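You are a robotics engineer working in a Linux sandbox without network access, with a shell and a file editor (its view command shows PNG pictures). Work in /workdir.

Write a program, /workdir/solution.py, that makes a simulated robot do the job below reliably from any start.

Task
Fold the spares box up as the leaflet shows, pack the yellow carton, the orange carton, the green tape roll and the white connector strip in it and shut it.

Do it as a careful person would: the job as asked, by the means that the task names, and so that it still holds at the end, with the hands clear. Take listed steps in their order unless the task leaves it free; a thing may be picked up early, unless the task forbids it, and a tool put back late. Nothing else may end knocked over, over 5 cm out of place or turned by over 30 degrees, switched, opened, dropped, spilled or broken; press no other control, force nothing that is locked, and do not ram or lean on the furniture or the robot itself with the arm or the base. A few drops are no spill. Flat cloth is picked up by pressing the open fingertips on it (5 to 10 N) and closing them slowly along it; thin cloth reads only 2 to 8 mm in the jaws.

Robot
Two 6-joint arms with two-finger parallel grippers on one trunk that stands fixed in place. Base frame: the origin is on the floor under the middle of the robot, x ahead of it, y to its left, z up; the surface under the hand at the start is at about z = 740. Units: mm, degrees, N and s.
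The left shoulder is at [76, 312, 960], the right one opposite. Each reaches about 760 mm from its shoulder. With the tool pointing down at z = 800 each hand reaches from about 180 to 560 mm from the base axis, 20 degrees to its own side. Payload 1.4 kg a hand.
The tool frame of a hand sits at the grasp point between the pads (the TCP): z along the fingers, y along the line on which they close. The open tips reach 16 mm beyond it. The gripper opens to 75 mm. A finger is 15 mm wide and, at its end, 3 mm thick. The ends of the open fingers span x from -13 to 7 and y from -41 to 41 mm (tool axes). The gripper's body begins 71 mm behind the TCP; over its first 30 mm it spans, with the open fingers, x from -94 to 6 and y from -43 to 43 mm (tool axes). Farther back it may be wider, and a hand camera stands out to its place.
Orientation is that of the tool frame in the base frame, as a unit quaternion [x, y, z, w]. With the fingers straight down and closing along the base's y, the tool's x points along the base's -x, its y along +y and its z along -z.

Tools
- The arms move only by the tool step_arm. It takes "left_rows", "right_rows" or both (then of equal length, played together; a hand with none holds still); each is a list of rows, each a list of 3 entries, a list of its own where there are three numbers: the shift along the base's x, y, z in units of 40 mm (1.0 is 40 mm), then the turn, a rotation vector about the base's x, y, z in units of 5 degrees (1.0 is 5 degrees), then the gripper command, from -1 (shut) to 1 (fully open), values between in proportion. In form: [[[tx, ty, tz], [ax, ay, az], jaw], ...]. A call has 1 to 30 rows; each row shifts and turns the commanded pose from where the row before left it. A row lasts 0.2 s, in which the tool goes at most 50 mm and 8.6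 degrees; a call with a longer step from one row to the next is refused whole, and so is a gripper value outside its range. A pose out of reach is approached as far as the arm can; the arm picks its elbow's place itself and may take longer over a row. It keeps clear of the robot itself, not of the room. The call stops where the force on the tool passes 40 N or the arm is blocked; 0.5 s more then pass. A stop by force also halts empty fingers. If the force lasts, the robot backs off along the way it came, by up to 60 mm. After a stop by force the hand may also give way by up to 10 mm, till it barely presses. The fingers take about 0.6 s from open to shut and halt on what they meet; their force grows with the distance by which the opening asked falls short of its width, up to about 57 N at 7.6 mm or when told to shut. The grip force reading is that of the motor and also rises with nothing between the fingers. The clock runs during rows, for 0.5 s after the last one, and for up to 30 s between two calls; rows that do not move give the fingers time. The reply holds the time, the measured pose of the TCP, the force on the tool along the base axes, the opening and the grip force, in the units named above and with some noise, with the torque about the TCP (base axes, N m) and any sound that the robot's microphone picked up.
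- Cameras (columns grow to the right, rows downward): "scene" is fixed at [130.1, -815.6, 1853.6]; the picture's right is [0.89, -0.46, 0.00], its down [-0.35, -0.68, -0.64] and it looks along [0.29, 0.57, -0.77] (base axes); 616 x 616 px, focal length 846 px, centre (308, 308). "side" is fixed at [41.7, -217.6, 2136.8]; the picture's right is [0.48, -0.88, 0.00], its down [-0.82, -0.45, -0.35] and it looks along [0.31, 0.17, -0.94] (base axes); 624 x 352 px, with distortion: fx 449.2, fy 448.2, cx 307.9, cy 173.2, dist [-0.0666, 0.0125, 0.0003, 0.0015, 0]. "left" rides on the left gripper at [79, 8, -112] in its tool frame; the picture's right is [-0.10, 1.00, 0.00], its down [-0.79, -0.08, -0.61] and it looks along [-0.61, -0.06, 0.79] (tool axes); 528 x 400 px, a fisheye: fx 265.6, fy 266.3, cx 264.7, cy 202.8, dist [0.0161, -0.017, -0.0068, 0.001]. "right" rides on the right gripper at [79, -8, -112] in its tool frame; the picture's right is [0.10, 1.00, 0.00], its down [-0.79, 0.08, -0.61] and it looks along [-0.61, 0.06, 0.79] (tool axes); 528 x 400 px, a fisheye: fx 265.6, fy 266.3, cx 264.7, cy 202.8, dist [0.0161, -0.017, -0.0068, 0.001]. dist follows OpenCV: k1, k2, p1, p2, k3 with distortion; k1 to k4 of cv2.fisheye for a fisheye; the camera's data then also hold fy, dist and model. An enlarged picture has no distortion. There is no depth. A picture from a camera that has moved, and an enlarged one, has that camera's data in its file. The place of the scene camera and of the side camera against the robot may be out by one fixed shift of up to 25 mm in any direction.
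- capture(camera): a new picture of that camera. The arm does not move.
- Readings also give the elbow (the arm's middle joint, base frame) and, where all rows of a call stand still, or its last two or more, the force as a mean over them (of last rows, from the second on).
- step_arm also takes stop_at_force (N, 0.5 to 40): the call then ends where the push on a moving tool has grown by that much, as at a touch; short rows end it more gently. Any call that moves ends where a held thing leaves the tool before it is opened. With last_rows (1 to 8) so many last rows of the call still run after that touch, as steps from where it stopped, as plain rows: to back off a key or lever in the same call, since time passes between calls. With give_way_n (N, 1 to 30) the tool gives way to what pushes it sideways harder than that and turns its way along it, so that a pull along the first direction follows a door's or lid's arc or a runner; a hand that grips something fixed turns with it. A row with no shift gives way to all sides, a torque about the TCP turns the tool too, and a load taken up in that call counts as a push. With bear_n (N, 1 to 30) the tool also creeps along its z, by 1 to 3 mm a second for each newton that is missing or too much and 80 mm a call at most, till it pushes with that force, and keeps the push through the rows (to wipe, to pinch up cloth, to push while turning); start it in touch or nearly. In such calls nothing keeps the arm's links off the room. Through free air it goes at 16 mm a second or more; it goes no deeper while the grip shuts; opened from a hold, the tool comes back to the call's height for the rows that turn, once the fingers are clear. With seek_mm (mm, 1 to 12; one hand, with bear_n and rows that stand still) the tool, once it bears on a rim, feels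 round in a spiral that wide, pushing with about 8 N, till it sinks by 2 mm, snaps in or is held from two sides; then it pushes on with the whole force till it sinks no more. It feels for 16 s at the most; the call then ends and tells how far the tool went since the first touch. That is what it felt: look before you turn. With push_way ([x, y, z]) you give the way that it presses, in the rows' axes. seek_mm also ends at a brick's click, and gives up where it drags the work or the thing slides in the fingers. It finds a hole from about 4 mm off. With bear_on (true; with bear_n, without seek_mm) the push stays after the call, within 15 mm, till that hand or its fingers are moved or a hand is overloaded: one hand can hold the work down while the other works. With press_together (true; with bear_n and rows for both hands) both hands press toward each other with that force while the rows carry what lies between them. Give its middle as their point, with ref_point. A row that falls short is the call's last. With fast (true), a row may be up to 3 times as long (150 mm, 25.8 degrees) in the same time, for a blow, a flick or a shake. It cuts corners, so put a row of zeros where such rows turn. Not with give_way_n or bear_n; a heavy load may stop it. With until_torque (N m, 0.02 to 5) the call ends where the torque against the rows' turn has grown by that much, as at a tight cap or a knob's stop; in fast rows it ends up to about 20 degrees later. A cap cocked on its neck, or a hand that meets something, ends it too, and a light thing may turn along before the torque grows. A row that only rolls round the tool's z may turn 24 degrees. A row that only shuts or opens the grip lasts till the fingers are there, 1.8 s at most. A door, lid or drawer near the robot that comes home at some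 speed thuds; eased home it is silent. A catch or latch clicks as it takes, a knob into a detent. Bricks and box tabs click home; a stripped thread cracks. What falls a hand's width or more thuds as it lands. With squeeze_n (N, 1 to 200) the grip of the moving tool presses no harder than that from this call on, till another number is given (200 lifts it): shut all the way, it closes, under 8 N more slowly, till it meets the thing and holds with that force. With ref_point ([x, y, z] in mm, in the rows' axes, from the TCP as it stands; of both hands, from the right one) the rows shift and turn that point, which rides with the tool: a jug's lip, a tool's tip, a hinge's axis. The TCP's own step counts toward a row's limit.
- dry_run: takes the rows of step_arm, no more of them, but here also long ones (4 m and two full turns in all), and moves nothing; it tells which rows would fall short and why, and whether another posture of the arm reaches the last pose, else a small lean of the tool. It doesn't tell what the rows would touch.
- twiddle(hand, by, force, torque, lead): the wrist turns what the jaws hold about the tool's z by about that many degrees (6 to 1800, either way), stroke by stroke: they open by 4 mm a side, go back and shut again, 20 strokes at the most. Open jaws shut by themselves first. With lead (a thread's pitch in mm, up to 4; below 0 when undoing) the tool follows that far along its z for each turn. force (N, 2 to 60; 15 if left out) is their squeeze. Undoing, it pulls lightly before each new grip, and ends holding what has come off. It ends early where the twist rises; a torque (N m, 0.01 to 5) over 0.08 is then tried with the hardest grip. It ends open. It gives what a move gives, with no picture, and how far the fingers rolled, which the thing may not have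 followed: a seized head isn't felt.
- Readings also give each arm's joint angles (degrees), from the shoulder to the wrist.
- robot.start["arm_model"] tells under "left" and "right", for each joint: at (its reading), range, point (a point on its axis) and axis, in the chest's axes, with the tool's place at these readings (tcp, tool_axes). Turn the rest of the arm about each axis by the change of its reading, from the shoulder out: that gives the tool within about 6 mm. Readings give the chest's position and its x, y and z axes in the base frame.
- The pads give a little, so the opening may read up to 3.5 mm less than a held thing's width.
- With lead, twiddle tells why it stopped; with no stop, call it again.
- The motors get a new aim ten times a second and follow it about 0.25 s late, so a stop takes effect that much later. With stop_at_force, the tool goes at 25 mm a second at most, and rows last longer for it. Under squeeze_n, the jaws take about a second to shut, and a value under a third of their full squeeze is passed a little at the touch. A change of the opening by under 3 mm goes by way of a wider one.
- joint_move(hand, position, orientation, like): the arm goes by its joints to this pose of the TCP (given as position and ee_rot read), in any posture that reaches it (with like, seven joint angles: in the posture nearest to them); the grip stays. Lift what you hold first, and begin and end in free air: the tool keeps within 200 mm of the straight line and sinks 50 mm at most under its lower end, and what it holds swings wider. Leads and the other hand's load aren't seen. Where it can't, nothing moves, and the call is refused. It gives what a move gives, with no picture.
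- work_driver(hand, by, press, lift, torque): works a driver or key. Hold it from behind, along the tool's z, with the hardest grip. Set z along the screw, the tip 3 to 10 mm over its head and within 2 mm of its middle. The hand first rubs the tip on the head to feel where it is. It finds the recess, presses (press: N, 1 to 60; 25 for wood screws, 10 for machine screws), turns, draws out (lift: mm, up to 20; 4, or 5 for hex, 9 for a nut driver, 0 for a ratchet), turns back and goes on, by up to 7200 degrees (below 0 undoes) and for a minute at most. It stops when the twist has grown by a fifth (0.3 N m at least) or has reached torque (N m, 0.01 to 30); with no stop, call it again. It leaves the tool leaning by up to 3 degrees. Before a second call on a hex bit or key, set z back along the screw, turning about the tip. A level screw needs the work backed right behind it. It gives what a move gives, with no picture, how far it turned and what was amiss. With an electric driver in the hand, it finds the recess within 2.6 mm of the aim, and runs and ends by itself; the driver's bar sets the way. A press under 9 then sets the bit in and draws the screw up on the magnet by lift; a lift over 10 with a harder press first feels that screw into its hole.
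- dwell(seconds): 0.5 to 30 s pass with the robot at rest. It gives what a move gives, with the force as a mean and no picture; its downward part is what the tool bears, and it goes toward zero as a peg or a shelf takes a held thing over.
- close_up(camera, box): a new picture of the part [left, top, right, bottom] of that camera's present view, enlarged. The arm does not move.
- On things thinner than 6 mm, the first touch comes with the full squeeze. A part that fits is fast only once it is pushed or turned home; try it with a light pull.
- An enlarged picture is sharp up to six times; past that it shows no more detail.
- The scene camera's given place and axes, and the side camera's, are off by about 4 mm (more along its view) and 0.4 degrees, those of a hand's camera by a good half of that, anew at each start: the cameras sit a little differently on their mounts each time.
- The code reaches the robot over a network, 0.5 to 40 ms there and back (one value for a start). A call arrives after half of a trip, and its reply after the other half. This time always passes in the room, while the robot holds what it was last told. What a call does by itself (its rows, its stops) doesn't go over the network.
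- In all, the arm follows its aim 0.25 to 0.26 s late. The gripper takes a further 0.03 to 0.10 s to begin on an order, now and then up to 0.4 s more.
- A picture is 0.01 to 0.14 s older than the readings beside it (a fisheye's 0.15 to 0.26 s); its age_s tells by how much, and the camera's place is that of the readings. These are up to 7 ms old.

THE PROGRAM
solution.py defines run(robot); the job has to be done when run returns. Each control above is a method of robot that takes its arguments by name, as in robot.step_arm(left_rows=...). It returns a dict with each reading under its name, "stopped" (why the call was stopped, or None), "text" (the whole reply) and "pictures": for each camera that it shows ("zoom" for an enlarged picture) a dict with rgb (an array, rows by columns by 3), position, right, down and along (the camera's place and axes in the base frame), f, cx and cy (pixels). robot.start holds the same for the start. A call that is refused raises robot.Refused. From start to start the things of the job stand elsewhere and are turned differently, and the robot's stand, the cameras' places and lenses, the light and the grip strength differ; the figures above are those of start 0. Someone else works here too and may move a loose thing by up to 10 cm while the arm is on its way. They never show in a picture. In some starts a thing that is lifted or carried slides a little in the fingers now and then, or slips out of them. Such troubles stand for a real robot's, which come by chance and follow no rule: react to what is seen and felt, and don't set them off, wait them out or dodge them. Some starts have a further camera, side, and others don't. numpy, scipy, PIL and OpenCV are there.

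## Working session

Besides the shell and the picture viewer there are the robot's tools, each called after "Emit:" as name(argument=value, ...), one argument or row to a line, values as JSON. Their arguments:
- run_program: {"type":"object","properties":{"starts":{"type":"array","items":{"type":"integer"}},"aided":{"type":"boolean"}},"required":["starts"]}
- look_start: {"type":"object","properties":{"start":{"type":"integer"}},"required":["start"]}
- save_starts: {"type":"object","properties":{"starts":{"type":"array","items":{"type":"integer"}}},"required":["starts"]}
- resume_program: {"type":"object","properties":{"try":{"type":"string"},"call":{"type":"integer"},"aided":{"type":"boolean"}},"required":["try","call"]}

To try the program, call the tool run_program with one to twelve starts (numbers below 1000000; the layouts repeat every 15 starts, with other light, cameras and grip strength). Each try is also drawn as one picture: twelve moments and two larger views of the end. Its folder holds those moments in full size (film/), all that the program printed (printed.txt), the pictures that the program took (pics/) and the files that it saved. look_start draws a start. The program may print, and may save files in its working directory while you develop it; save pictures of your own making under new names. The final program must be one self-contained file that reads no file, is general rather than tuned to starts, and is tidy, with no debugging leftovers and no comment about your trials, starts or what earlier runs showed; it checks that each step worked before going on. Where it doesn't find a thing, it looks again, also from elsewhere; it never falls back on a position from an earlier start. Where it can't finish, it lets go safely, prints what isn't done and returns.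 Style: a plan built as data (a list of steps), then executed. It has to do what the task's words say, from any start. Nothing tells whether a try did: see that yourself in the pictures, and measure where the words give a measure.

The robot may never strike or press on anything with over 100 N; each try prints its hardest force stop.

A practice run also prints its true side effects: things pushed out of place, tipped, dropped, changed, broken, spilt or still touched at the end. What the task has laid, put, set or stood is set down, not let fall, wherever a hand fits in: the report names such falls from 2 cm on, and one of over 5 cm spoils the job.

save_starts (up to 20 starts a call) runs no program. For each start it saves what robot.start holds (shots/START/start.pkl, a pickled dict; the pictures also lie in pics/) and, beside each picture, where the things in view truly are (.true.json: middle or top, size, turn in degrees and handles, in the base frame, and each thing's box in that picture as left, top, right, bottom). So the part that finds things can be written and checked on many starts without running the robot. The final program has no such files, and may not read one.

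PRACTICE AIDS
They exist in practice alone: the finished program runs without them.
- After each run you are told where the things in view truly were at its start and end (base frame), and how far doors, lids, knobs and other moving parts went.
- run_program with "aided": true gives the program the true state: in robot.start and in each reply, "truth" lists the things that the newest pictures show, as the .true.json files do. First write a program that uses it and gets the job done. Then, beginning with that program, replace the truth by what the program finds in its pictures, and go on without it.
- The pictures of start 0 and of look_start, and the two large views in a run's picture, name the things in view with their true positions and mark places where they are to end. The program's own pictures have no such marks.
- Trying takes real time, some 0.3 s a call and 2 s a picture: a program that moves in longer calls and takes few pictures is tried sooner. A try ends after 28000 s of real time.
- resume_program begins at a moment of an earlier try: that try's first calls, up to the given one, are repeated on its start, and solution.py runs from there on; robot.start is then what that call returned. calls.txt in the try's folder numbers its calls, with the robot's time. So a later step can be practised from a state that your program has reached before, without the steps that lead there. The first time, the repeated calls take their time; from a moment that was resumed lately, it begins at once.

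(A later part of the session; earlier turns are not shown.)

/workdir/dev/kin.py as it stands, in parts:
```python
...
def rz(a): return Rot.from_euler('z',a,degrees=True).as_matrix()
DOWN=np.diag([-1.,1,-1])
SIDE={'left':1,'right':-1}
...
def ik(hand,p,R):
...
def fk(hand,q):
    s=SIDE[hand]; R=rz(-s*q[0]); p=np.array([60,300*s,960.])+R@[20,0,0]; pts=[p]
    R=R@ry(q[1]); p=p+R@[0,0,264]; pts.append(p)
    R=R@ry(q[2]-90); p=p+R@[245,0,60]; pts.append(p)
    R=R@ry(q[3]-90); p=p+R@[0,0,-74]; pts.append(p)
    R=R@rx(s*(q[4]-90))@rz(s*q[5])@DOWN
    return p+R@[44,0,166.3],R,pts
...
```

Emit:
run_program(
  starts=[13],
  aided=true,
)

```text
start 13: the program ran to its end; ended at 57 s after 71 calls; force stops 0; side effects: none; picture: runs/004_start13/film.png
truly, at the start (base frame, mm): spares box middle [417.0, -60.0, 741.0], turned -160.0 degrees; yellow carton middle [424.0, 275.0, 749.0], turned 62.0 degrees; spares box inside top [417.0, -62.0, 743.0], turned -160.0 degrees; orange carton middle [338.0, 176.0, 749.0], turned 48.0 degrees; green tape roll middle [539.0, 280.0, 749.0], turned -80.0 degrees; white connector strip middle [645.0, 115.0, 748.0], turned 134.0 degrees; rusty burr middle [355.0, 525.0, 755.0], turned -90.0 degrees; brass thumb nut middle [355.0, 615.0, 747.0], turned -90.0 degrees; ring burr middle [355.0, 690.0, 752.0], turned -90.0 degrees; spares box right side middle [313.0, -98.0, 741.0], turned to 0.0 degrees (shut 90.0, open 0.0); spares box right front ear middle [276.0, 3.0, 741.0], turned to -0.0 degrees (shut 90.0, open 0.0); new burr middle [400.0, 455.0, 755.0], turned -90.0 degrees; coffee grinder middle [495.0, 615.0, 808.0], turned -90.0 degrees; spares box front wall middle [380.0, 39.0, 741.0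], turned to -0.0 degrees (shut 90.0, open 0.0); spares box right back ear middle [349.0, -197.0, 741.0], turned to 0.0 degrees (shut 90.0, open 0.0); spares box wall top middle [371.0, 65.0, 741.0], turned to -0.0 degrees (shut 90.0, open 0.0)
truly, at the end (base frame, mm): spares box middle [417.0, -60.0, 741.0], turned -160.0 degrees; yellow carton middle [424.0, 275.0, 749.0], turned 62.0 degrees; spares box inside top [417.0, -62.0, 743.0], turned -160.0 degrees; orange carton middle [338.0, 176.0, 749.0], turned 48.0 degrees; green tape roll middle [539.0, 280.0, 749.0], turned -80.0 degrees; white connector strip middle [645.0, 115.0, 748.0], turned 134.0 degrees; spares box right side middle [313.0, -98.0, 741.0], turned to 0.0 degrees (shut 90.0, open 0.0); spares box right front ear middle [276.0, 3.0, 741.0], turned to -0.0 degrees (shut 90.0, open 0.0); spares box front wall middle [380.0, 39.0, 741.0], turned to -0.0 degrees (shut 90.0, open 0.0); spares box right back ear middle [349.0, -197.0, 741.0], turned to 0.0 degrees (shut 90.0, open 0.0); spares box back wall middle [453.0, -160.0, 741.0], turned to -0.0 degrees (shut 90.0, open 0.0); spares box wall top middle [371.0, 65.0, 741.0], turned to -0.0 degrees (shut 90.0, open 0.0); spares box inner wall middle [361.0, 90.0, 741.0], turned to 0.0 degrees (shut 90.0, open 0.0); spares box left side middle [520.0, -22.0, 741.0], turned to 0.0 degrees (shut 90.0, open 0.0); spares box left front ear middle [483.0, 79.0, 741.0], turned to -0.0 degrees (shut 90.0, open 0.0); spares box left back ear middle [556.0, -121.0, 741.0], turned to 0.0 degrees (shut 90.0, open 0.0)
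truly, parts that move: spares box right side turns from 90 (shut) to 0 (open) degrees: 0 at the start, 0 to 0 on the way, 0 at the end; spares box right front ear turns from 90 (shut) to 0 (open) degrees: -0 at the start, -0 to -0 on the way, -0 at the end; spares box front wall turns from 90 (shut) to 0 (open) degrees: -0 at the start, -0 to -0 on the way, -0 at the end; spares box right back ear turns from 90 (shut) to 0 (open) degrees: 0 at the start, 0 to 0 on the way, 0 at the end; spares box wall top turns from 90 (shut) to 0 (open) degrees: -0 at the start, -0 to -0 on the way, -0 at the end; spares box back wall turns from 90 (shut) to 0 (open) degrees: -0 at the start, -0 to -0 on the way, -0 at the end; spares box inner wall turns from 90 (shut) to 0 (open) degrees: 0 at the start, 0 to 0 on the way, 0 at the end; spares box left side turns from 90 (shut) to 0 (open) degrees: 0 at the start, 0 to 0 on the way, 0 at the end
urn about the tool's z of: [80.0, -160.0]"] 14.0
[0, 0, -3] 43.3 [361.6, -63.4, 813.6] [ 1.7 -0.9  0.6] [1.4, -0.1, 4.3] 0.4 None ["right joints allow a turn about the tool's z of: [80.0, -160.0]"] 14.3
[0, 0, -3] 44.0 [361.9, -63.0, 811.1] [ 1.6 -0.9  0.6] [0.1, 0.4, 3.8] 0.4 None ["right joints allow a turn about the tool's z of: [80.0, -160.0]"] 14.6
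[0, 0, -3] 44.8 [362.3, -62.9, 807.6] [ 1.6 -0.9  0.6] [0.2, 1.5, 3.6] 0.4 None ["right joints allow a turn about the tool's z of: [80.0, -160.0]"] 14.8
[0, 0, -3] 45.5 [362.9, -62.6, 805.3] [ 1.7 -0.9  0.6] [0.8, 0.5, 3.5] 0.4 None ["right joints allow a turn about the tool's z of: [80.0, -160.0]"] 15.0
[0, 0, -3] 46.2 [362.4, -62.7, 802.8] [ 1.7 -0.9  0.6] [-0.1, 1.6, 3.4] 0.4 None ["right joints allow a turn about the tool's z of: [80.0, -160.0]"] 15.2
[0, 0, -3] 47.0 [362.4, -62.9, 799.2] [ 1.6 -0.9  0.6] [0.2, 1.3, 3.2] 0.4 None ["right joints allow a turn about the tool's z of: [80.0, -160.0]"] 15.4
[0, 0, -3] 47.7 [362.4, -62.8, 796.8] [ 1.7 -0.9  0.6] [-0.7, 0.6, 3.8] 0.4 None ["right joints allow a turn about the tool's z of: [80.0, -160.0]"] 15.6
[0, 0, -3] 48.4 [362.3, -62.7, 793.1] [ 1.6 -0.9  0.6] [0.5, 0.8, 2.7] 0.4 None ["right joints allow a turn about the tool's z of: [80.0, -160.0]"] 15.9
[0, 0, -3] 49.1 [362.7, -62.8, 789.6] [ 1.6 -0.9  0.6] [-0.3, 0.2, 3.3] 0.4 None ["right joints allow a turn about the tool's z of: [80.0, -160.0]"] 16.1
[0, 0, -3] 49.9 [362.4, -62.7, 787.4] [ 1.7 -0.9  0.6] [0.6, -0.3, 3.2] 0.4 None ["right joints allow a turn about the tool's z of: [80.0, -160.0]"] 16.3
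[0, 0, 0] 50.6 [362.6, -62.7, 787.1] [ 1.7 -0.9  0.6] [1.6, 0.4, 3.7] 0.4 None ["right joints allow a turn about the tool's z of: [80.0, -160.0]"] 16.5
[0, 0, 0] 51.3 [362.5, -62.8, 787.0] [ 1.7 -0.9  0.6] [0.0, 0.8, 3.7] 0.4 None ["right joints allow a turn about the tool's z of: [80.0, -160.0]"] 16.7
[0, 0, 40] 52.7 [352.0, -70.6, 795.8] [0.  1.6 0.5] [-1.1, 0.2, -4.5] 0.4 None ["right joints allow a turn about the tool's z of: [80.0, -160.0]"] 17.1
[0, 0, -40] 54.8 [362.4, -62.9, 786.8] [ 1.6 -0.8  0.6] [-0.2, 0.8, 3.2] 0.4 None ["right joints allow a turn about the tool's z of: [80.0, -160.0]"] 17.6
[0, 0, 0] 55.5 [363.1, -62.5, 786.9] [ 1.7 -1.   0.6] [0.9, 0.5, 2.3] 0.4 None ["right joints allow a turn about the tool's z of: [80.0, -160.0]"] 17.9
[0, 0, 40] 56.9 [353.1, -69.7, 795.2] [0.  1.6 0.5] [-1.5, -0.2, -4.4] 0.4 None ["right joints allow a turn about the tool's z of: [80.0, -160.0]"] 18.3
```

```bash
cd /workdir; cat $(ls -d runs/* | tail -1)/printed.txt | cut -c1-170 | head -62
```

```text
/workdir/runs/004_start13 True
s 0.0 [262.8, -63.2, 986.4] [1.3 0.1 1.1] [0.1, 0.5, -0.3] 75.1 None [] 0.0
[0, 0, 0] 0.8 [262.6, -63.0, 986.4] [1.3 0.1 1.1] [0.1, 0.5, -0.5] 75.1 None ["right joints allow a turn about the tool's z of: [70.0, -170.0]"] 0.3
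[0, 0, 0] 1.5 [262.6, -63.0, 986.4] [1.3 0.1 1.1] [0.2, 0.1, 0.2] 75.1 None ["right joints allow a turn about the tool's z of: [70.0, -170.0]"] 0.5
[100, 0, -100] 3.2 [350.7, -67.1, 887.6] [0.1 1.4 0.2] [-7.6, -4.2, -2.0] 75.1 None ["right joints allow a turn about the tool's z of: [80.0, -160.0]"] 0.9
[0, 0, 0] 3.9 [352.1, -66.6, 887.7] [0.3 1.1 0.6] [-8.8, -4.4, -1.0] 75.1 None ["right joints allow a turn about the tool's z of: [80.0, -160.0]"] 1.1
[0, 0, 0] 4.7 [352.2, -66.6, 887.8] [0.3 1.1 0.6] [-7.1, -4.8, -1.2] 75.1 None ["right joints allow a turn about the tool's z of: [80.0, -160.0]"] 1.3
[0, 0, -50] 6.4 [362.7, -58.5, 848.8] [ 1.5 -0.7  0.6] [-0.1, 1.3, 3.8] 75.1 None ["right joints allow a turn about the tool's z of: [80.0, -160.0]"] 1.7
[2, 0, 0] 7.1 [364.7, -59.6, 846.5] [ 1.5 -0.7  0.6] [-1.4, -0.5, 2.8] 75.1 None ["right joints allow a turn about the tool's z of: [80.0, -160.0]"] 2.1
[2, 0, 0] 7.9 [363.9, -60.4, 843.5] [ 1.1 -0.3  0.6] [-5.2, -2.1, 0.9] 75.1 None ["right joints allow a turn about the tool's z of: [80.0, -160.0]"] 2.4
[2, 0, 0] 8.6 [364.3, -61.9, 841.7] [ 1.1 -0.1  0.6] [-7.4, -3.4, 1.5] 75.1 None ["right joints allow a turn about the tool's z of: [80.0, -160.0]"] 2.6
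[2, 0, 0] 9.3 [364.9, -63.2, 840.9] [1.  0.  0.6] [-7.3, -4.9, -0.3] 75.1 None ["right joints allow a turn about the tool's z of: [80.0, -150.0]"] 2.8
[2, 0, 0] 10.1 [367.1, -62.6, 840.7] [ 1.1 -0.1  0.7] [-9.0, -4.1, -0.6] 75.1 None ["right joints allow a turn about the tool's z of: [80.0, -150.0]"] 3.0
[2, 0, 0] 10.8 [371.4, -61.4, 841.1] [ 1.3 -0.5  0.6] [-9.4, -4.6, -0.9] 75.1 None ["right joints allow a turn about the tool's z of: [80.0, -150.0]"] 3.2
[-2, 0, 0] 11.5 [371.6, -61.3, 841.2] [ 1.4 -0.6  0.7] [-4.6, -2.1, 0.6] 75.1 None ["right joints allow a turn about the tool's z of: [80.0, -150.0]"] 3.4
[-2, 0, 0] 12.2 [371.6, -61.2, 841.3] [ 1.4 -0.6  0.7] [-1.1, -0.2, 0.3] 75.1 None ["right joints allow a turn about the tool's z of: [80.0, -150.0]"] 3.8
[-2, 0, 0] 13.0 [371.5, -61.1, 841.3] [ 1.4 -0.6  0.7] [0.6, 1.6, 1.1] 75.1 None ["right joints allow a turn about the tool's z of: [80.0, -160.0]"] 4.0
[-2, 0, 0] 13.7 [369.9, -61.0, 840.6] [ 1.3 -0.3  0.8] [3.5, 2.2, 1.3] 75.1 None ["right joints allow a turn about the tool's z of: [80.0, -160.0]"] 4.2
[-2, 0, 0] 14.4 [366.3, -62.5, 838.5] [0.9 0.1 0.9] [3.3, 2.3, 0.9] 75.1 None ["right joints allow a turn about the tool's z of: [80.0, -160.0]"] 4.4
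[-2, 0, 0] 15.2 [362.9, -64.5, 835.9] [0.6 0.7 0.9] [5.4, 3.4, 0.8] 75.1 None ["right joints allow a turn about the tool's z of: [80.0, -160.0]"] 4.6
[-2, 0, 0] 15.9 [360.5, -65.9, 834.2] [0.3 1.  0.9] [7.0, 3.5, 0.4] 75.1 None ["right joints allow a turn about the tool's z of: [80.0, -160.0]"] 4.8
[-2, 0, 0] 16.6 [359.4, -66.4, 832.6] [0.3 1.1 0.9] [6.8, 3.6, -0.4] 75.1 None ["right joints allow a turn about the tool's z of: [80.0, -160.0]"] 5.1
[0, 2, 0] 17.4 [359.0, -66.4, 831.9] [0.3 1.1 0.9] [4.8, 1.8, 0.1] 75.1 None ["right joints allow a turn about the tool's z of: [80.0, -160.0]"] 5.4
[0, 2, 0] 18.1 [357.8, -65.1, 831.9] [0.2 1.1 1.3] [3.1, 0.9, -1.1] 75.1 None ["right joints allow a turn about the tool's z of: [80.0, -160.0]"] 5.6
[0, 2, 0] 18.8 [356.4, -63.3, 831.8] [0.2 1.3 1.5] [1.2, -0.4, -1.1] 75.1 None ["right joints allow a turn about the tool's z of: [80.0, -160.0]"] 5.8
[0, 2, 0] 19.5 [356.3, -63.1, 831.9] [0.2 1.3 1.5] [-0.9, -0.6, -0.7] 75.1 None ["right joints allow a turn about the tool's z of: [80.0, -160.0]"] 6.0
[0, 2, 0] 20.3 [354.9, -61.3, 831.9] [0.2 1.3 1.5] [-2.7, -3.6, -1.5] 75.1 None ["right joints allow a turn about the tool's z of: [80.0, -160.0]"] 6.2
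[0, 2, 0] 21.0 [354.7, -59.1, 832.7] [0.3 1.  1.5] [-4.9, -4.4, -1.0] 75.1 None ["right joints allow a turn about the tool's z of: [80.0, -160.0]"] 6.4
[0, -2, 0] 21.7 [354.9, -59.0, 832.8] [0.3 1.  1.5] [-1.9, -2.5, -1.9] 75.1 None ["right joints allow a turn about the tool's z of: [80.0, -160.0]"] 6.7
[0, -2, 0] 22.5 [355.1, -59.1, 832.9] [0.3 1.  1.5] [-1.5, -0.6, -0.5] 75.1 None ["right joints allow a turn about the tool's z of: [80.0, -160.0]"] 7.2
[0, -2, 0] 23.2 [355.7, -59.7, 832.8] [0.3 0.9 1.4] [0.3, 1.1, -1.2] 75.1 None ["right joints allow a turn about the tool's z of: [80.0, -160.0]"] 7.4
[0, -2, 0] 23.9 [356.6, -60.4, 832.8] [0.3 0.9 1.1] [4.3, 3.1, -0.2] 75.1 None ["right joints allow a turn about the tool's z of: [80.0, -160.0]"] 7.6
[0, -2, 0] 24.6 [356.8, -60.7, 832.8] [0.3 0.9 1.1] [4.5, 4.0, 0.2] 75.1 None ["right joints allow a turn about the tool's z of: [80.0, -160.0]"] 7.9
[0, -2, 0] 25.4 [355.5, -61.8, 832.2] [0.3 1.1 1.3] [6.9, 4.8, 0.9] 75.1 None ["right joints allow a turn about the tool's z of: [80.0, -160.0]"] 8.1
[0, -2, 0] 26.1 [355.2, -64.5, 831.0] [0.1 1.4 0.9] [6.2, 6.3, -0.9] 75.1 None ["right joints allow a turn about the tool's z of: [80.0, -160.0]"] 8.4
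[0, -2, 0] 26.8 [355.2, -66.8, 829.7] [0.  1.6 0.7] [6.8, 6.1, -0.7] 75.1 None ["right joints allow a turn about the tool's z of: [80.0, -160.0]"] 8.6
[0, 0, 2] 27.6 [355.4, -66.8, 829.8] [0.  1.5 0.7] [7.0, 5.2, -1.4] 75.1 None ["right joints allow a turn about the tool's z of: [80.0, -160.0]"] 8.9
[0, 0, 2] 28.3 [355.3, -66.9, 829.9] [0.  1.6 0.6] [5.8, 5.3, -2.8] 75.1 None ["right joints allow a turn about the tool's z of: [80.0, -160.0]"] 9.1
[0, 0, 2] 29.0 [355.3, -67.1, 830.1] [0.  1.6 0.6] [5.4, 4.3, -2.6] 75.1 None ["right joints allow a turn about the tool's z of: [80.0, -160.0]"] 9.3
[0, 0, 2] 29.8 [355.6, -67.3, 831.8] [0.1 1.4 0.6] [4.3, 3.7, -2.1] 75.1 None ["right joints allow a turn about the tool's z of: [80.0, -160.0]"] 9.5
[0, 0, 2] 30.5 [355.6, -66.8, 832.6] [0.1 1.4 0.6] [4.3, 3.1, -2.1] 75.1 None ["right joints allow a turn about the tool's z of: [80.0, -160.0]"] 9.7
[0, 0, 2] 31.2 [355.6, -67.1, 833.2] [0.2 1.3 0.6] [3.5, 2.6, -5.2] 75.1 None ["right joints allow a turn about the tool's z of: [80.0, -160.0]"] 10.0
[0, 0, 2] 31.9 [355.8, -67.1, 834.3] [0.2 1.3 0.6] [2.7, 2.1, -3.5] 75.1 None ["right joints allow a turn about the tool's z of: [80.0, -160.0]"] 10.4
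[0, 0, 2] 32.7 [354.7, -67.7, 835.7] [0.1 1.5 0.6] [1.6, 2.4, -3.7] 75.1 None ["right joints allow a turn about the tool's z of: [80.0, -160.0]"] 10.8
[0, 0, -2] 33.4 [354.8, -67.8, 835.8] [0.1 1.4 0.6] [1.0, 1.4, -4.0] 75.1 None ["right joints allow a turn about the tool's z of: [80.0, -160.0]"] 11.1
[0, 0, -2] 34.1 [355.0, -67.7, 835.8] [0.1 1.4 0.6] [2.4, 1.9, -2.9] 75.1 None ["right joints allow a turn about the tool's z of: [80.0, -160.0]"] 11.4
[0, 0, -2] 34.9 [355.4, -67.6, 835.6] [0.1 1.3 0.6] [3.8, 2.7, -1.8] 75.1 None ["right joints allow a turn about the tool's z of: [80.0, -160.0]"] 11.6
[0, 0, -2] 35.6 [355.6, -67.5, 835.6] [0.1 1.3 0.6] [3.6, 2.6, -1.0] 75.1 None ["right joints allow a turn about the tool's z of: [80.0, -160.0]"] 11.8
[0, 0, -2] 36.3 [355.7, -67.4, 835.4] [0.2 1.1 0.6] [4.5, 4.0, -1.7] 75.1 None ["right joints allow a turn about the tool's z of: [80.0, -160.0]"] 12.0
[0, 0, -2] 37.1 [355.7, -67.4, 835.3] [0.2 1.1 0.6] [4.8, 4.3, -0.1] 75.1 None ["right joints allow a turn about the tool's z of: [80.0, -160.0]"] 12.2
[0, 0, -2] 37.8 [355.7, -67.4, 835.3] [0.2 1.1 0.6] [5.5, 4.2, -0.1] 75.1 None ["right joints allow a turn about the tool's z of: [80.0, -160.0]"] 12.5
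[0, 0, -2] 38.5 [356.4, -66.9, 835.3] [0.3 1.1 0.6] [4.3, 3.3, 0.1] 75.1 None ["right joints allow a turn about the tool's z of: [80.0, -160.0]"] 12.8
[0, 0, -20] 39.6 [359.0, -65.2, 825.2] [ 1.1 -0.3  0.6] [1.9, 2.2, 1.3] 0.4 None ["right joints allow a turn about the tool's z of: [80.0, -160.0]"] 13.1
[0, 0, -3] 40.4 [361.1, -63.7, 824.5] [ 1.5 -0.7  0.6] [-0.3, 0.9, 2.8] 0.4 None ["right joints allow a turn about the tool's z of: [80.0, -160.0]"] 13.4
[0, 0, -3] 41.1 [361.5, -63.5, 823.3] [ 1.7 -0.9  0.6] [0.1, 0.8, 2.8] 0.4 None ["right joints allow a turn about the tool's z of: [80.0, -160.0]"] 13.6
[0, 0, -3] 41.8 [361.5, -63.4, 820.1] [ 1.6 -0.9  0.6] [0.1, 0.4, 3.4] 0.4 None ["right joints allow a turn about the tool's z of: [80.0, -160.0]"] 13.8
[0, 0, -3] 42.6 [362.0, -63.1, 817.0] [ 1.7 -0.9  0.6] [0.7, 1.6, 3.7] 0.4 None ["right joints allow a turn about the tool's z of: [80.0, -160.0]"] 14.0
[0, 0, -3] 43.3 [361.6, -63.4, 813.6] [ 1.7 -0.9  0.6] [1.4, -0.1, 4.3] 0.4 None ["right joints allow a turn about the tool's z of: [80.0, -160.0]"] 14.3
[0, 0, -3] 44.0 [361.9, -63.0, 811.1] [ 1.6 -0.9  0.6] [0.1, 0.4, 3.8] 0.4 None ["right joints allow a turn about the tool's z of: [80.0, -160.0]"] 14.6
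[0, 0, -3] 44.8 [362.3, -62.9, 807.6] [ 1.6 -0.9  0.6] [0.2, 1.5, 3.6] 0.4 None ["right joints allow a turn about the tool's z of: [80.0, -160.0]"] 14.8
[0, 0, -3] 45.5 [362.9, -62.6, 805.3] [ 1.7 -0.9  0.6] [0.8, 0.5, 3.5] 0.4 None ["right joints allow a turn about the tool's z of: [80.0, -160.0]"] 15.0
[0, 0, -3] 46.2 [362.4, -62.7, 802.8] [ 1.7 -0.9  0.6] [-0.1, 1.6, 3.4] 0.4 None ["right joints allow a turn about the tool's z of: [80.0, -160.0]"] 15.2
```

```bash
cd /workdir; cat > solution.py <<'E'
import sys,os,pickle,time, numpy as np
sys.path.insert(0,'/workdir/dev')
from kin import *
def run(robot):
    r=robot.start; log=[]
    cmd={h:(np.array(r[h+'_position']),Rot.from_quat(r[h+'_ee_rot']).as_matrix()) for h in SIDE}
    qc={h:ik(h,*cmd[h])[0] for h in SIDE}
    def go(tg,n,pic=False):
        rows={}
        for h in SIDE:
            rows[h+'_rows']=[]
            for k in range(1,n+1):
                p,R,_=fk(h,qc[h]+(tg[h]-qc[h])*k/n)
                rows[h+'_rows'].append([list((p-cmd[h][0])/40),list(Rot.from_matrix(R@cmd[h][1].T).as_rotvec(degrees=True)/5),1])
                cmd[h]=(p,R)
            qc[h]=tg[h].copy()
        r=robot.step_arm(**rows); r.pop('truth',None)
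        if r['stopped'] or 'reach' in r['text']: print(len(log),r['text'][-500:])
        log.append((dict(qc),n,r))
    rng=np.random.default_rng(0)
    for P in ({'left':[330,250,900.],'right':[380,-200,880.]},{'left':[420,150,870.],'right':[450,-150,870.]}):
        q0={h:ik(h,np.array(P[h]),rz(-20*SIDE[h])@DOWN)[0] for h in SIDE}
        go(q0,20)
        for i in range(40):
            go({h:q0[h]+rng.uniform(-1,1,6)*[3,4,4,6,6,8] for h in SIDE},int(rng.choice([3,4,8])))
            if i%4==0: go(dict(qc),2)
    pickle.dump(log,open('log.pkl','wb'))
E
```

```text
(no output)
```

Emit:
run_program(
  starts=[13,12,3],
)

```text
start 13: the program ran to its end; ended at 169 s after 102 calls; force stops 0; side effects: none; picture: runs/005_start13/film.png
truly, at the start (base frame, mm): spares box middle [417.0, -60.0, 741.0], turned -160.0 degrees; yellow carton middle [424.0, 275.0, 749.0], turned 62.0 degrees; spares box inside top [417.0, -62.0, 743.0], turned -160.0 degrees; orange carton middle [338.0, 176.0, 749.0], turned 48.0 degrees; green tape roll middle [539.0, 280.0, 749.0], turned -80.0 degrees; white connector strip middle [645.0, 115.0, 748.0], turned 134.0 degrees; rusty burr middle [355.0, 525.0, 755.0], turned -90.0 degrees; brass thumb nut middle [355.0, 615.0, 747.0], turned -90.0 degrees; ring burr middle [355.0, 690.0, 752.0], turned -90.0 degrees; spares box right side middle [313.0, -98.0, 741.0], turned to 0.0 degrees (shut 90.0, open 0.0); spares box right front ear middle [276.0, 3.0, 741.0], turned to -0.0 degrees (shut 90.0, open 0.0); new burr middle [400.0, 455.0, 755.0], turned -90.0 degrees; coffee grinder middle [495.0, 615.0, 808.0], turned -90.0 degrees; spares box front wall middle [380.0, 39.0, 741.0], turned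 to -0.0 degrees (shut 90.0, open 0.0); spares box right back ear middle [349.0, -197.0, 741.0], turned to 0.0 degrees (shut 90.0, open 0.0); spares box wall top middle [371.0, 65.0, 741.0], turned to -0.0 degrees (shut 90.0, open 0.0)
truly, at the end (base frame, mm): spares box middle [417.0, -60.0, 741.0], turned -160.0 degrees; yellow carton middle [424.0, 275.0, 749.0], turned 62.0 degrees; spares box inside top [417.0, -62.0, 743.0], turned -160.0 degrees; orange carton middle [338.0, 176.0, 749.0], turned 48.0 degrees; green tape roll middle [539.0, 280.0, 749.0], turned -80.0 degrees; white connector strip middle [645.0, 115.0, 748.0], turned 134.0 degrees; spares box back wall middle [453.0, -160.0, 741.0], turned to -0.0 degrees (shut 90.0, open 0.0); spares box inner wall middle [361.0, 90.0, 741.0], turned to 0.0 degrees (shut 90.0, open 0.0); spares box wall top middle [371.0, 65.0, 741.0], turned to -0.0 degrees (shut 90.0, open 0.0); spares box left front ear middle [483.0, 79.0, 741.0], turned to -0.0 degrees (shut 90.0, open 0.0); spares box left back ear middle [556.0, -121.0, 741.0], turned to 0.0 degrees (shut 90.0, open 0.0); spares box front wall middle [380.0, 39.0, 741.0], turned to -0.0 degrees (shut 90.0, open 0.0); spares box lid middle [488.0, -254.0, 741.0], turned to 0.0 degrees (shut 90.0, open 0.0); spares box right back ear middle [349.0, -197.0, 741.0], turned to 0.0 degrees (shut 90.0, open 0.0); spares box left side middle [520.0, -22.0, 741.0], turned to 0.0 degrees (shut 90.0, open 0.0); spares box right side middle [313.0, -98.0, 741.0], turned to 0.0 degrees (shut 90.0, open 0.0)
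truly, parts that move: spares box right side turns from 90 (shut) to 0 (open) degrees: 0 at the start, 0 to 0 on the way, 0 at the end; spares box right front ear turns from 90 (shut) to 0 (open) degrees: -0 at the start, -0 to -0 on the way, -0 at the end; spares box front wall turns from 90 (shut) to 0 (open) degrees: -0 at the start, -0 to -0 on the way, -0 at the end; spares box right back ear turns from 90 (shut) to 0 (open) degrees: 0 at the start, 0 to 0 on the way, 0 at the end; spares box wall top turns from 90 (shut) to 0 (open) degrees: -0 at the start, -0 to -0 on the way, -0 at the end; spares box back wall turns from 90 (shut) to 0 (open) degrees: -0 at the start, -0 to -0 on the way, -0 at the end; spares box right lid wing turns from 90 (shut) to 0 (open) degrees: 0 at the start, 0 to 0 on the way, 0 at the end; spares box lid turns from 90 (shut) to 0 (open) degrees: 0 at the start, 0 to 0 on the way, 0 at the end

start 12: the program ran to its end; ended at 168 s after 102 calls; force stops 0; side effects: none; picture: runs/005_start12/film.png
truly, at the start (base frame, mm): spares box middle [473.0, -160.0, 741.0], turned -16.0 degrees; yellow carton middle [353.0, 252.0, 749.0], turned 57.0 degrees; spares box inside top [474.0, -159.0, 743.0], turned -16.0 degrees; orange carton middle [607.0, 205.0, 749.0], turned -28.0 degrees; green tape roll middle [516.0, 237.0, 749.0], turned 76.0 degrees; white connector strip middle [432.0, 270.0, 748.0], turned 94.0 degrees; spares box left side middle [367.0, -129.0, 741.0], turned to 0.0 degrees (shut 90.0, open 0.0); spares box left back ear middle [397.0, -28.0, 741.0], turned to 0.0 degrees (shut 90.0, open 0.0); new burr middle [400.0, 405.0, 755.0], turned -90.0 degrees; spares box left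 front ear middle [337.0, -232.0, 741.0], turned to -0.0 degrees (shut 90.0, open 0.0); spares box left lid wing middle [436.0, 69.0, 741.0], turned to 0.0 degrees (shut 90.0, open 0.0); rusty burr middle [355.0, 475.0, 755.0], turned -90.0 degrees; spares box back wall middle [503.0, -59.0, 741.0], turned to -0.0 degrees (shut 90.0, open 0.0); scrap tray middle [540.0, 400.0, 751.0], turned -90.0 degrees; spares box front wall middle [444.0, -262.0, 741.0], turned to -0.0 degrees (shut 90.0, open 0.0); spares box lid middle [532.0, 38.0, 741.0], turned to 0.0 degrees (shut 90.0, open 0.0)
truly, at the end (base frame, mm): spares box middle [473.0, -160.0, 741.0], turned -16.0 degrees; yellow carton middle [353.0, 252.0, 749.0], turned 57.0 degrees; spares box inside top [474.0, -159.0, 743.0], turned -16.0 degrees; orange carton middle [607.0, 205.0, 749.0], turned -28.0 degrees; green tape roll middle [516.0, 237.0, 749.0], turned 76.0 degrees; white connector strip middle [432.0, 270.0, 748.0], turned 94.0 degrees; spares box left lid wing middle [436.0, 69.0, 741.0], turned to 0.0 degrees (shut 90.0, open 0.0); spares box back wall middle [503.0, -59.0, 741.0], turned to -0.0 degrees (shut 90.0, open 0.0); spares box left side middle [367.0, -129.0, 741.0], turned to 0.0 degrees (shut 90.0, open 0.0); spares box left back ear middle [397.0, -28.0, 741.0], turned to 0.0 degrees (shut 90.0, open 0.0); spares box front wall middle [444.0, -262.0, 741.0], turned to -0.0 degrees (shut 90.0, open 0.0); spares box right side middle [580.0, -192.0, 741.0], turned to 0.0 degrees (shut 90.0, open 0.0); spares box lid flap middle [559.0, 130.0, 741.0], turned to 0.0 degrees (shut 90.0, open 0.0); spares box right back ear middle [609.0, -91.0, 741.0], turned to 0.0 degrees (shut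 90.0, open 0.0); spares box wall top middle [436.0, -288.0, 741.0], turned to -0.0 degrees (shut 90.0, open 0.0); spares box left front ear middle [337.0, -232.0, 741.0], turned to -0.0 degrees (shut 90.0, open 0.0)
truly, parts that move: spares box left side turns from 90 (shut) to 0 (open) degrees: 0 at the start, 0 to 0 on the way, 0 at the end; spares box left back ear turns from 90 (shut) to 0 (open) degrees: 0 at the start, 0 to 0 on the way, 0 at the end; spares box left front ear turns from 90 (shut) to 0 (open) degrees: -0 at the start, -0 to -0 on the way, -0 at the end; spares box left lid wing turns from 90 (shut) to 0 (open) degrees: 0 at the start, 0 to 0 on the way, 0 at the end; spares box back wall turns from 90 (shut) to 0 (open) degrees: -0 at the start, -0 to -0 on the way, -0 at the end; spares box front wall turns from 90 (shut) to 0 (open) degrees: -0 at the start, -0 to -0 on the way, -0 at the end; spares box lid turns from 90 (shut) to 0 (open) degrees: 0 at the start, 0 to 0 on the way, 0 at the end; spares box wall top turns from 90 (shut) to 0 (open) degrees: -0 at the start, -0 to -0 on the way, -0 at the end

start 3: the program ran to its end; ended at 166 s after 102 calls; force stops 0; side effects: none; picture: runs/005_start3/film.png
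truly, at the start (base frame, mm): spares box middle [499.0, -97.0, 741.0], turned 148.0 degrees; yellow carton middle [412.0, 240.0, 749.0], turned 50.0 degrees; spares box inside top [499.0, -98.0, 743.0], turned 148.0 degrees; orange carton middle [530.0, 209.0, 749.0], turned 5.0 degrees; green tape roll middle [404.0, 168.0, 749.0], turned -93.0 degrees; white connector strip middle [597.0, 140.0, 748.0], turned 124.0 degrees; spares box right back ear middle [350.0, -128.0, 741.0], turned to 0.0 degrees (shut 90.0, open 0.0); spares box right side middle [405.0, -39.0, 741.0], turned to 0.0 degrees (shut 90.0, open 0.0); spares box right lid wing middle [304.0, -222.0, 741.0], turned to 0.0 degrees (shut 90.0, open 0.0); spares box right front ear middle [462.0, 53.0, 741.0], turned to -0.0 degrees (shut 90.0, open 0.0); spares box back wall middle [444.0, -187.0, 741.0], turned to -0.0 degrees (shut 90.0, open 0.0); spares box lid middle [391.0, -272.0, 741.0], turned to 0.0 degrees (shut 90.0, open 0.0); new burr middle [400.0, 405.0, 755.0], turned -90.0 degrees; spares box front wall middle [555.0, -6.0, 741.0], turned to -0.0 degrees (shut 90.0, open 0.0); spares box wall top middle [569.0, 17.0, 741.0], turned to -0.0 degrees (shut 90.0, open 0.0); spares box inner wall middle [583.0, 40.0, 741.0], turned to 0.0 degrees (shut 90.0, open 0.0)
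truly, at the end (base frame, mm): spares box middle [499.0, -97.0, 741.0], turned 148.0 degrees; yellow carton middle [412.0, 240.0, 749.0], turned 50.0 degrees; spares box inside top [499.0, -98.0, 743.0], turned 148.0 degrees; orange carton middle [530.0, 209.0, 749.0], turned 5.0 degrees; green tape roll middle [404.0, 168.0, 749.0], turned -93.0 degrees; white connector strip middle [597.0, 140.0, 748.0], turned 124.0 degrees; spares box back wall middle [444.0, -187.0, 741.0], turned to -0.0 degrees (shut 90.0, open 0.0); spares box right front ear middle [462.0, 53.0, 741.0], turned to -0.0 degrees (shut 90.0, open 0.0); spares box right back ear middle [350.0, -128.0, 741.0], turned to 0.0 degrees (shut 90.0, open 0.0); spares box right side middle [405.0, -39.0, 741.0], turned to 0.0 degrees (shut 90.0, open 0.0); spares box left back ear middle [538.0, -244.0, 741.0], turned to 0.0 degrees (shut 90.0, open 0.0); spares box left side middle [594.0, -155.0, 741.0], turned to 0.0 degrees (shut 90.0, open 0.0); spares box lid middle [391.0, -272.0, 741.0], turned to 0.0 degrees (shut 90.0, open 0.0); spares box front wall middle [555.0, -6.0, 741.0], turned to -0.0 degrees (shut 90.0, open 0.0); spares box right lid wing middle [304.0, -222.0, 741.0], turned to 0.0 degrees (shut 90.0, open 0.0); spares box wall top middle [569.0, 17.0, 741.0], turned to -0.0 degrees (shut 90.0, open 0.0)
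truly, parts that move: spares box right back ear turns from 90 (shut) to 0 (open) degrees: 0 at the start, 0 to 0 on the way, 0 at the end; spares box right side turns from 90 (shut) to 0 (open) degrees: 0 at the start, 0 to 0 on the way, 0 at the end; spares box right lid wing turns from 90 (shut) to 0 (open) degrees: 0 at the start, 0 to 0 on the way, 0 at the end; spares box right front ear turns from 90 (shut) to 0 (open) degrees: -0 at the start, -0 to -0 on the way, -0 at the end; spares box back wall turns from 90 (shut) to 0 (open) degrees: -0 at the start, -0 to -0 on the way, -0 at the end; spares box lid turns from 90 (shut) to 0 (open) degrees: 0 at the start, 0 to 0 on the way, 0 at the end; spares box front wall turns from 90 (shut) to 0 (open) degrees: -0 at the start, -0 to -0 on the way, -0 at the end; spares box wall top turns from 90 (shut) to 0 (open) degrees: -0 at the start, -0 to -0 on the way, -0 at the end
```

```bash
cd /workdir; python3 -c "import matplotlib" ; cat > dev/id.py <<'E'
import sys,pickle,numpy as np,cv2
sys.path.insert(0,'dev')
from kin import *
np.set_printoptions(precision=2,suppress=True,linewidth=200)
def jac(h,q):
    p,R,_=fk(h,q);J=[]
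    for i in range(6):
        d=np.zeros(6);d[i]=0.01
        p2,R2,_=fk(h,q+d);J.append(np.r_[(p2-p)/1000,Rot.from_matrix(R2@R.T).as_rotvec()]/np.radians(.01))
    return np.array(J).T
im=np.full((600,1500,3),255,'u1')
for si,s in enumerate((13,12,3)):
  log=pickle.load(open(f'runs/005_start{s}/log.pkl','rb'))
  for hi,h in enumerate(SIDE):
    qc=np.array([l[0][h] for l in log]); q=np.array([np.delete(l[2][h+'_joint angles'],2) for l in log])
    tau=np.array([jac(h,qq).T@np.r_[l[2][h+'_force'],l[2][h+'_torque']] for l,qq in zip(log,q)])
    e=(qc-q)[1:];dq=np.diff(q,axis=0);tau=tau[1:]
    print(s,h,'fkerr',np.abs([fk(h,qq)[0]-l[2][h+'_position'] for l,qq in zip(log,q)]).max(0))
    out=[]
    for j in range(6):
        a=e[dq[:,j]>.5,j];b=e[dq[:,j]<-.5,j]
        k=np.polyfit(e[:,j],tau[:,j],1)
        out.append([(a.mean()-b.mean())/2,(a.mean()+b.mean())/2,a.std(),b.std(),k[0]*57.3,-k[1]/k[0]])
        for x,y in zip(dq[:,j],e[:,j]): cv2.circle(im,(int(125+250*j+np.clip(x,-10,10)*12),int(150+300*hi-y*50)),2,[(255,0,0),(0,160,0),(0,0,255)][si],-1)
    for n,o in zip(['fric','bias','sd+','sd-','kp','e0'],np.array(out).T): print('   ',n,o)
cv2.imwrite('dev/a.png',im)
E
python3 dev/id.py
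```

```text
13 left fkerr [0.63 0.5  0.6 ]
    fric [0.38 1.55 1.1  1.17 1.09 1.17]
    bias [ 0.02 -0.34  0.17 -0.25  0.05  0.05]
    sd+ [0.08 0.24 0.36 0.27 0.21 0.23]
    sd- [0.12 0.39 0.35 0.22 0.14 0.31]
    kp [-39.39   0.16 -87.76   6.44  -3.14  -4.64]
    e0 [  0.05 -81.44   0.23  -0.32  -0.08   0.02]
13 right fkerr [0.7  0.6  0.57]
    fric [0.38 1.64 1.08 1.3  1.06 1.13]
    bias [ 0.   -0.25 -0.38  0.17  0.01 -0.18]
    sd+ [0.14 0.21 0.37 0.23 0.19 0.21]
    sd- [0.11 0.22 0.24 0.3  0.17 0.22]
    kp [-36.64   1.91 -91.65  -4.42  -5.57  -4.7 ]
    e0 [ 0.03 -8.56 -0.29 -0.52 -0.12 -0.12]
12 left fkerr [0.88 0.7  0.49]
    fric [0.46 1.52 0.96 1.24 0.98 1.09]
    bias [ 0.02 -0.28  0.19 -0.26  0.03  0.11]
    sd+ [0.11 0.26 0.33 0.35 0.15 0.25]
    sd- [0.12 0.32 0.32 0.23 0.2  0.29]
    kp [-39.45   1.45 -88.52   6.54  -2.2   -4.34]
    e0 [ 0.03 -5.8   0.21 -0.14  0.24  0.1 ]
12 right fkerr [0.61 0.54 0.52]
    fric [0.43 1.58 0.92 1.28 1.34 1.17]
    bias [-0.04 -0.15 -0.33  0.21  0.07 -0.09]
    sd+ [0.11 0.18 0.31 0.28 0.19 0.19]
    sd- [0.13 0.24 0.35 0.31 0.17 0.24]
    kp [-35.3   -2.29 -84.29  -8.03  -4.77  -4.92]
    e0 [-0.03  3.83 -0.32 -0.44 -0.03 -0.02]
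3 left fkerr [0.67 0.61 0.6 ]
    fric [0.47 1.53 0.93 1.3  1.38 1.14]
    bias [ 0.01 -0.33  0.07 -0.18 -0.01  0.05]
    sd+ [0.12 0.22 0.34 0.24 0.14 0.28]
    sd- [0.11 0.33 0.35 0.25 0.19 0.24]
    kp [-35.64  -0.12 -78.7    4.26  -2.84  -4.28]
    e0 [  0.04 115.32   0.18  -0.42  -0.09  -0.  ]
3 right fkerr [0.56 0.58 0.6 ]
    fric [0.37 1.63 1.01 1.52 1.08 1.13]
    bias [ 0.03 -0.17 -0.43  0.18  0.11 -0.14]
    sd+ [0.12 0.29 0.39 0.19 0.16 0.2 ]
    sd- [0.12 0.29 0.43 0.34 0.15 0.26]
    kp [-36.56   0.81 -96.8   -6.76  -4.35  -4.8 ]
    e0 [  0.05 -17.98  -0.32  -0.61   0.01  -0.13]Traceback (most recent call last):
  File "<string>", line 1, in <module>
    import matplotlib
ModuleNotFoundError: No module named 'matplotlib'
```

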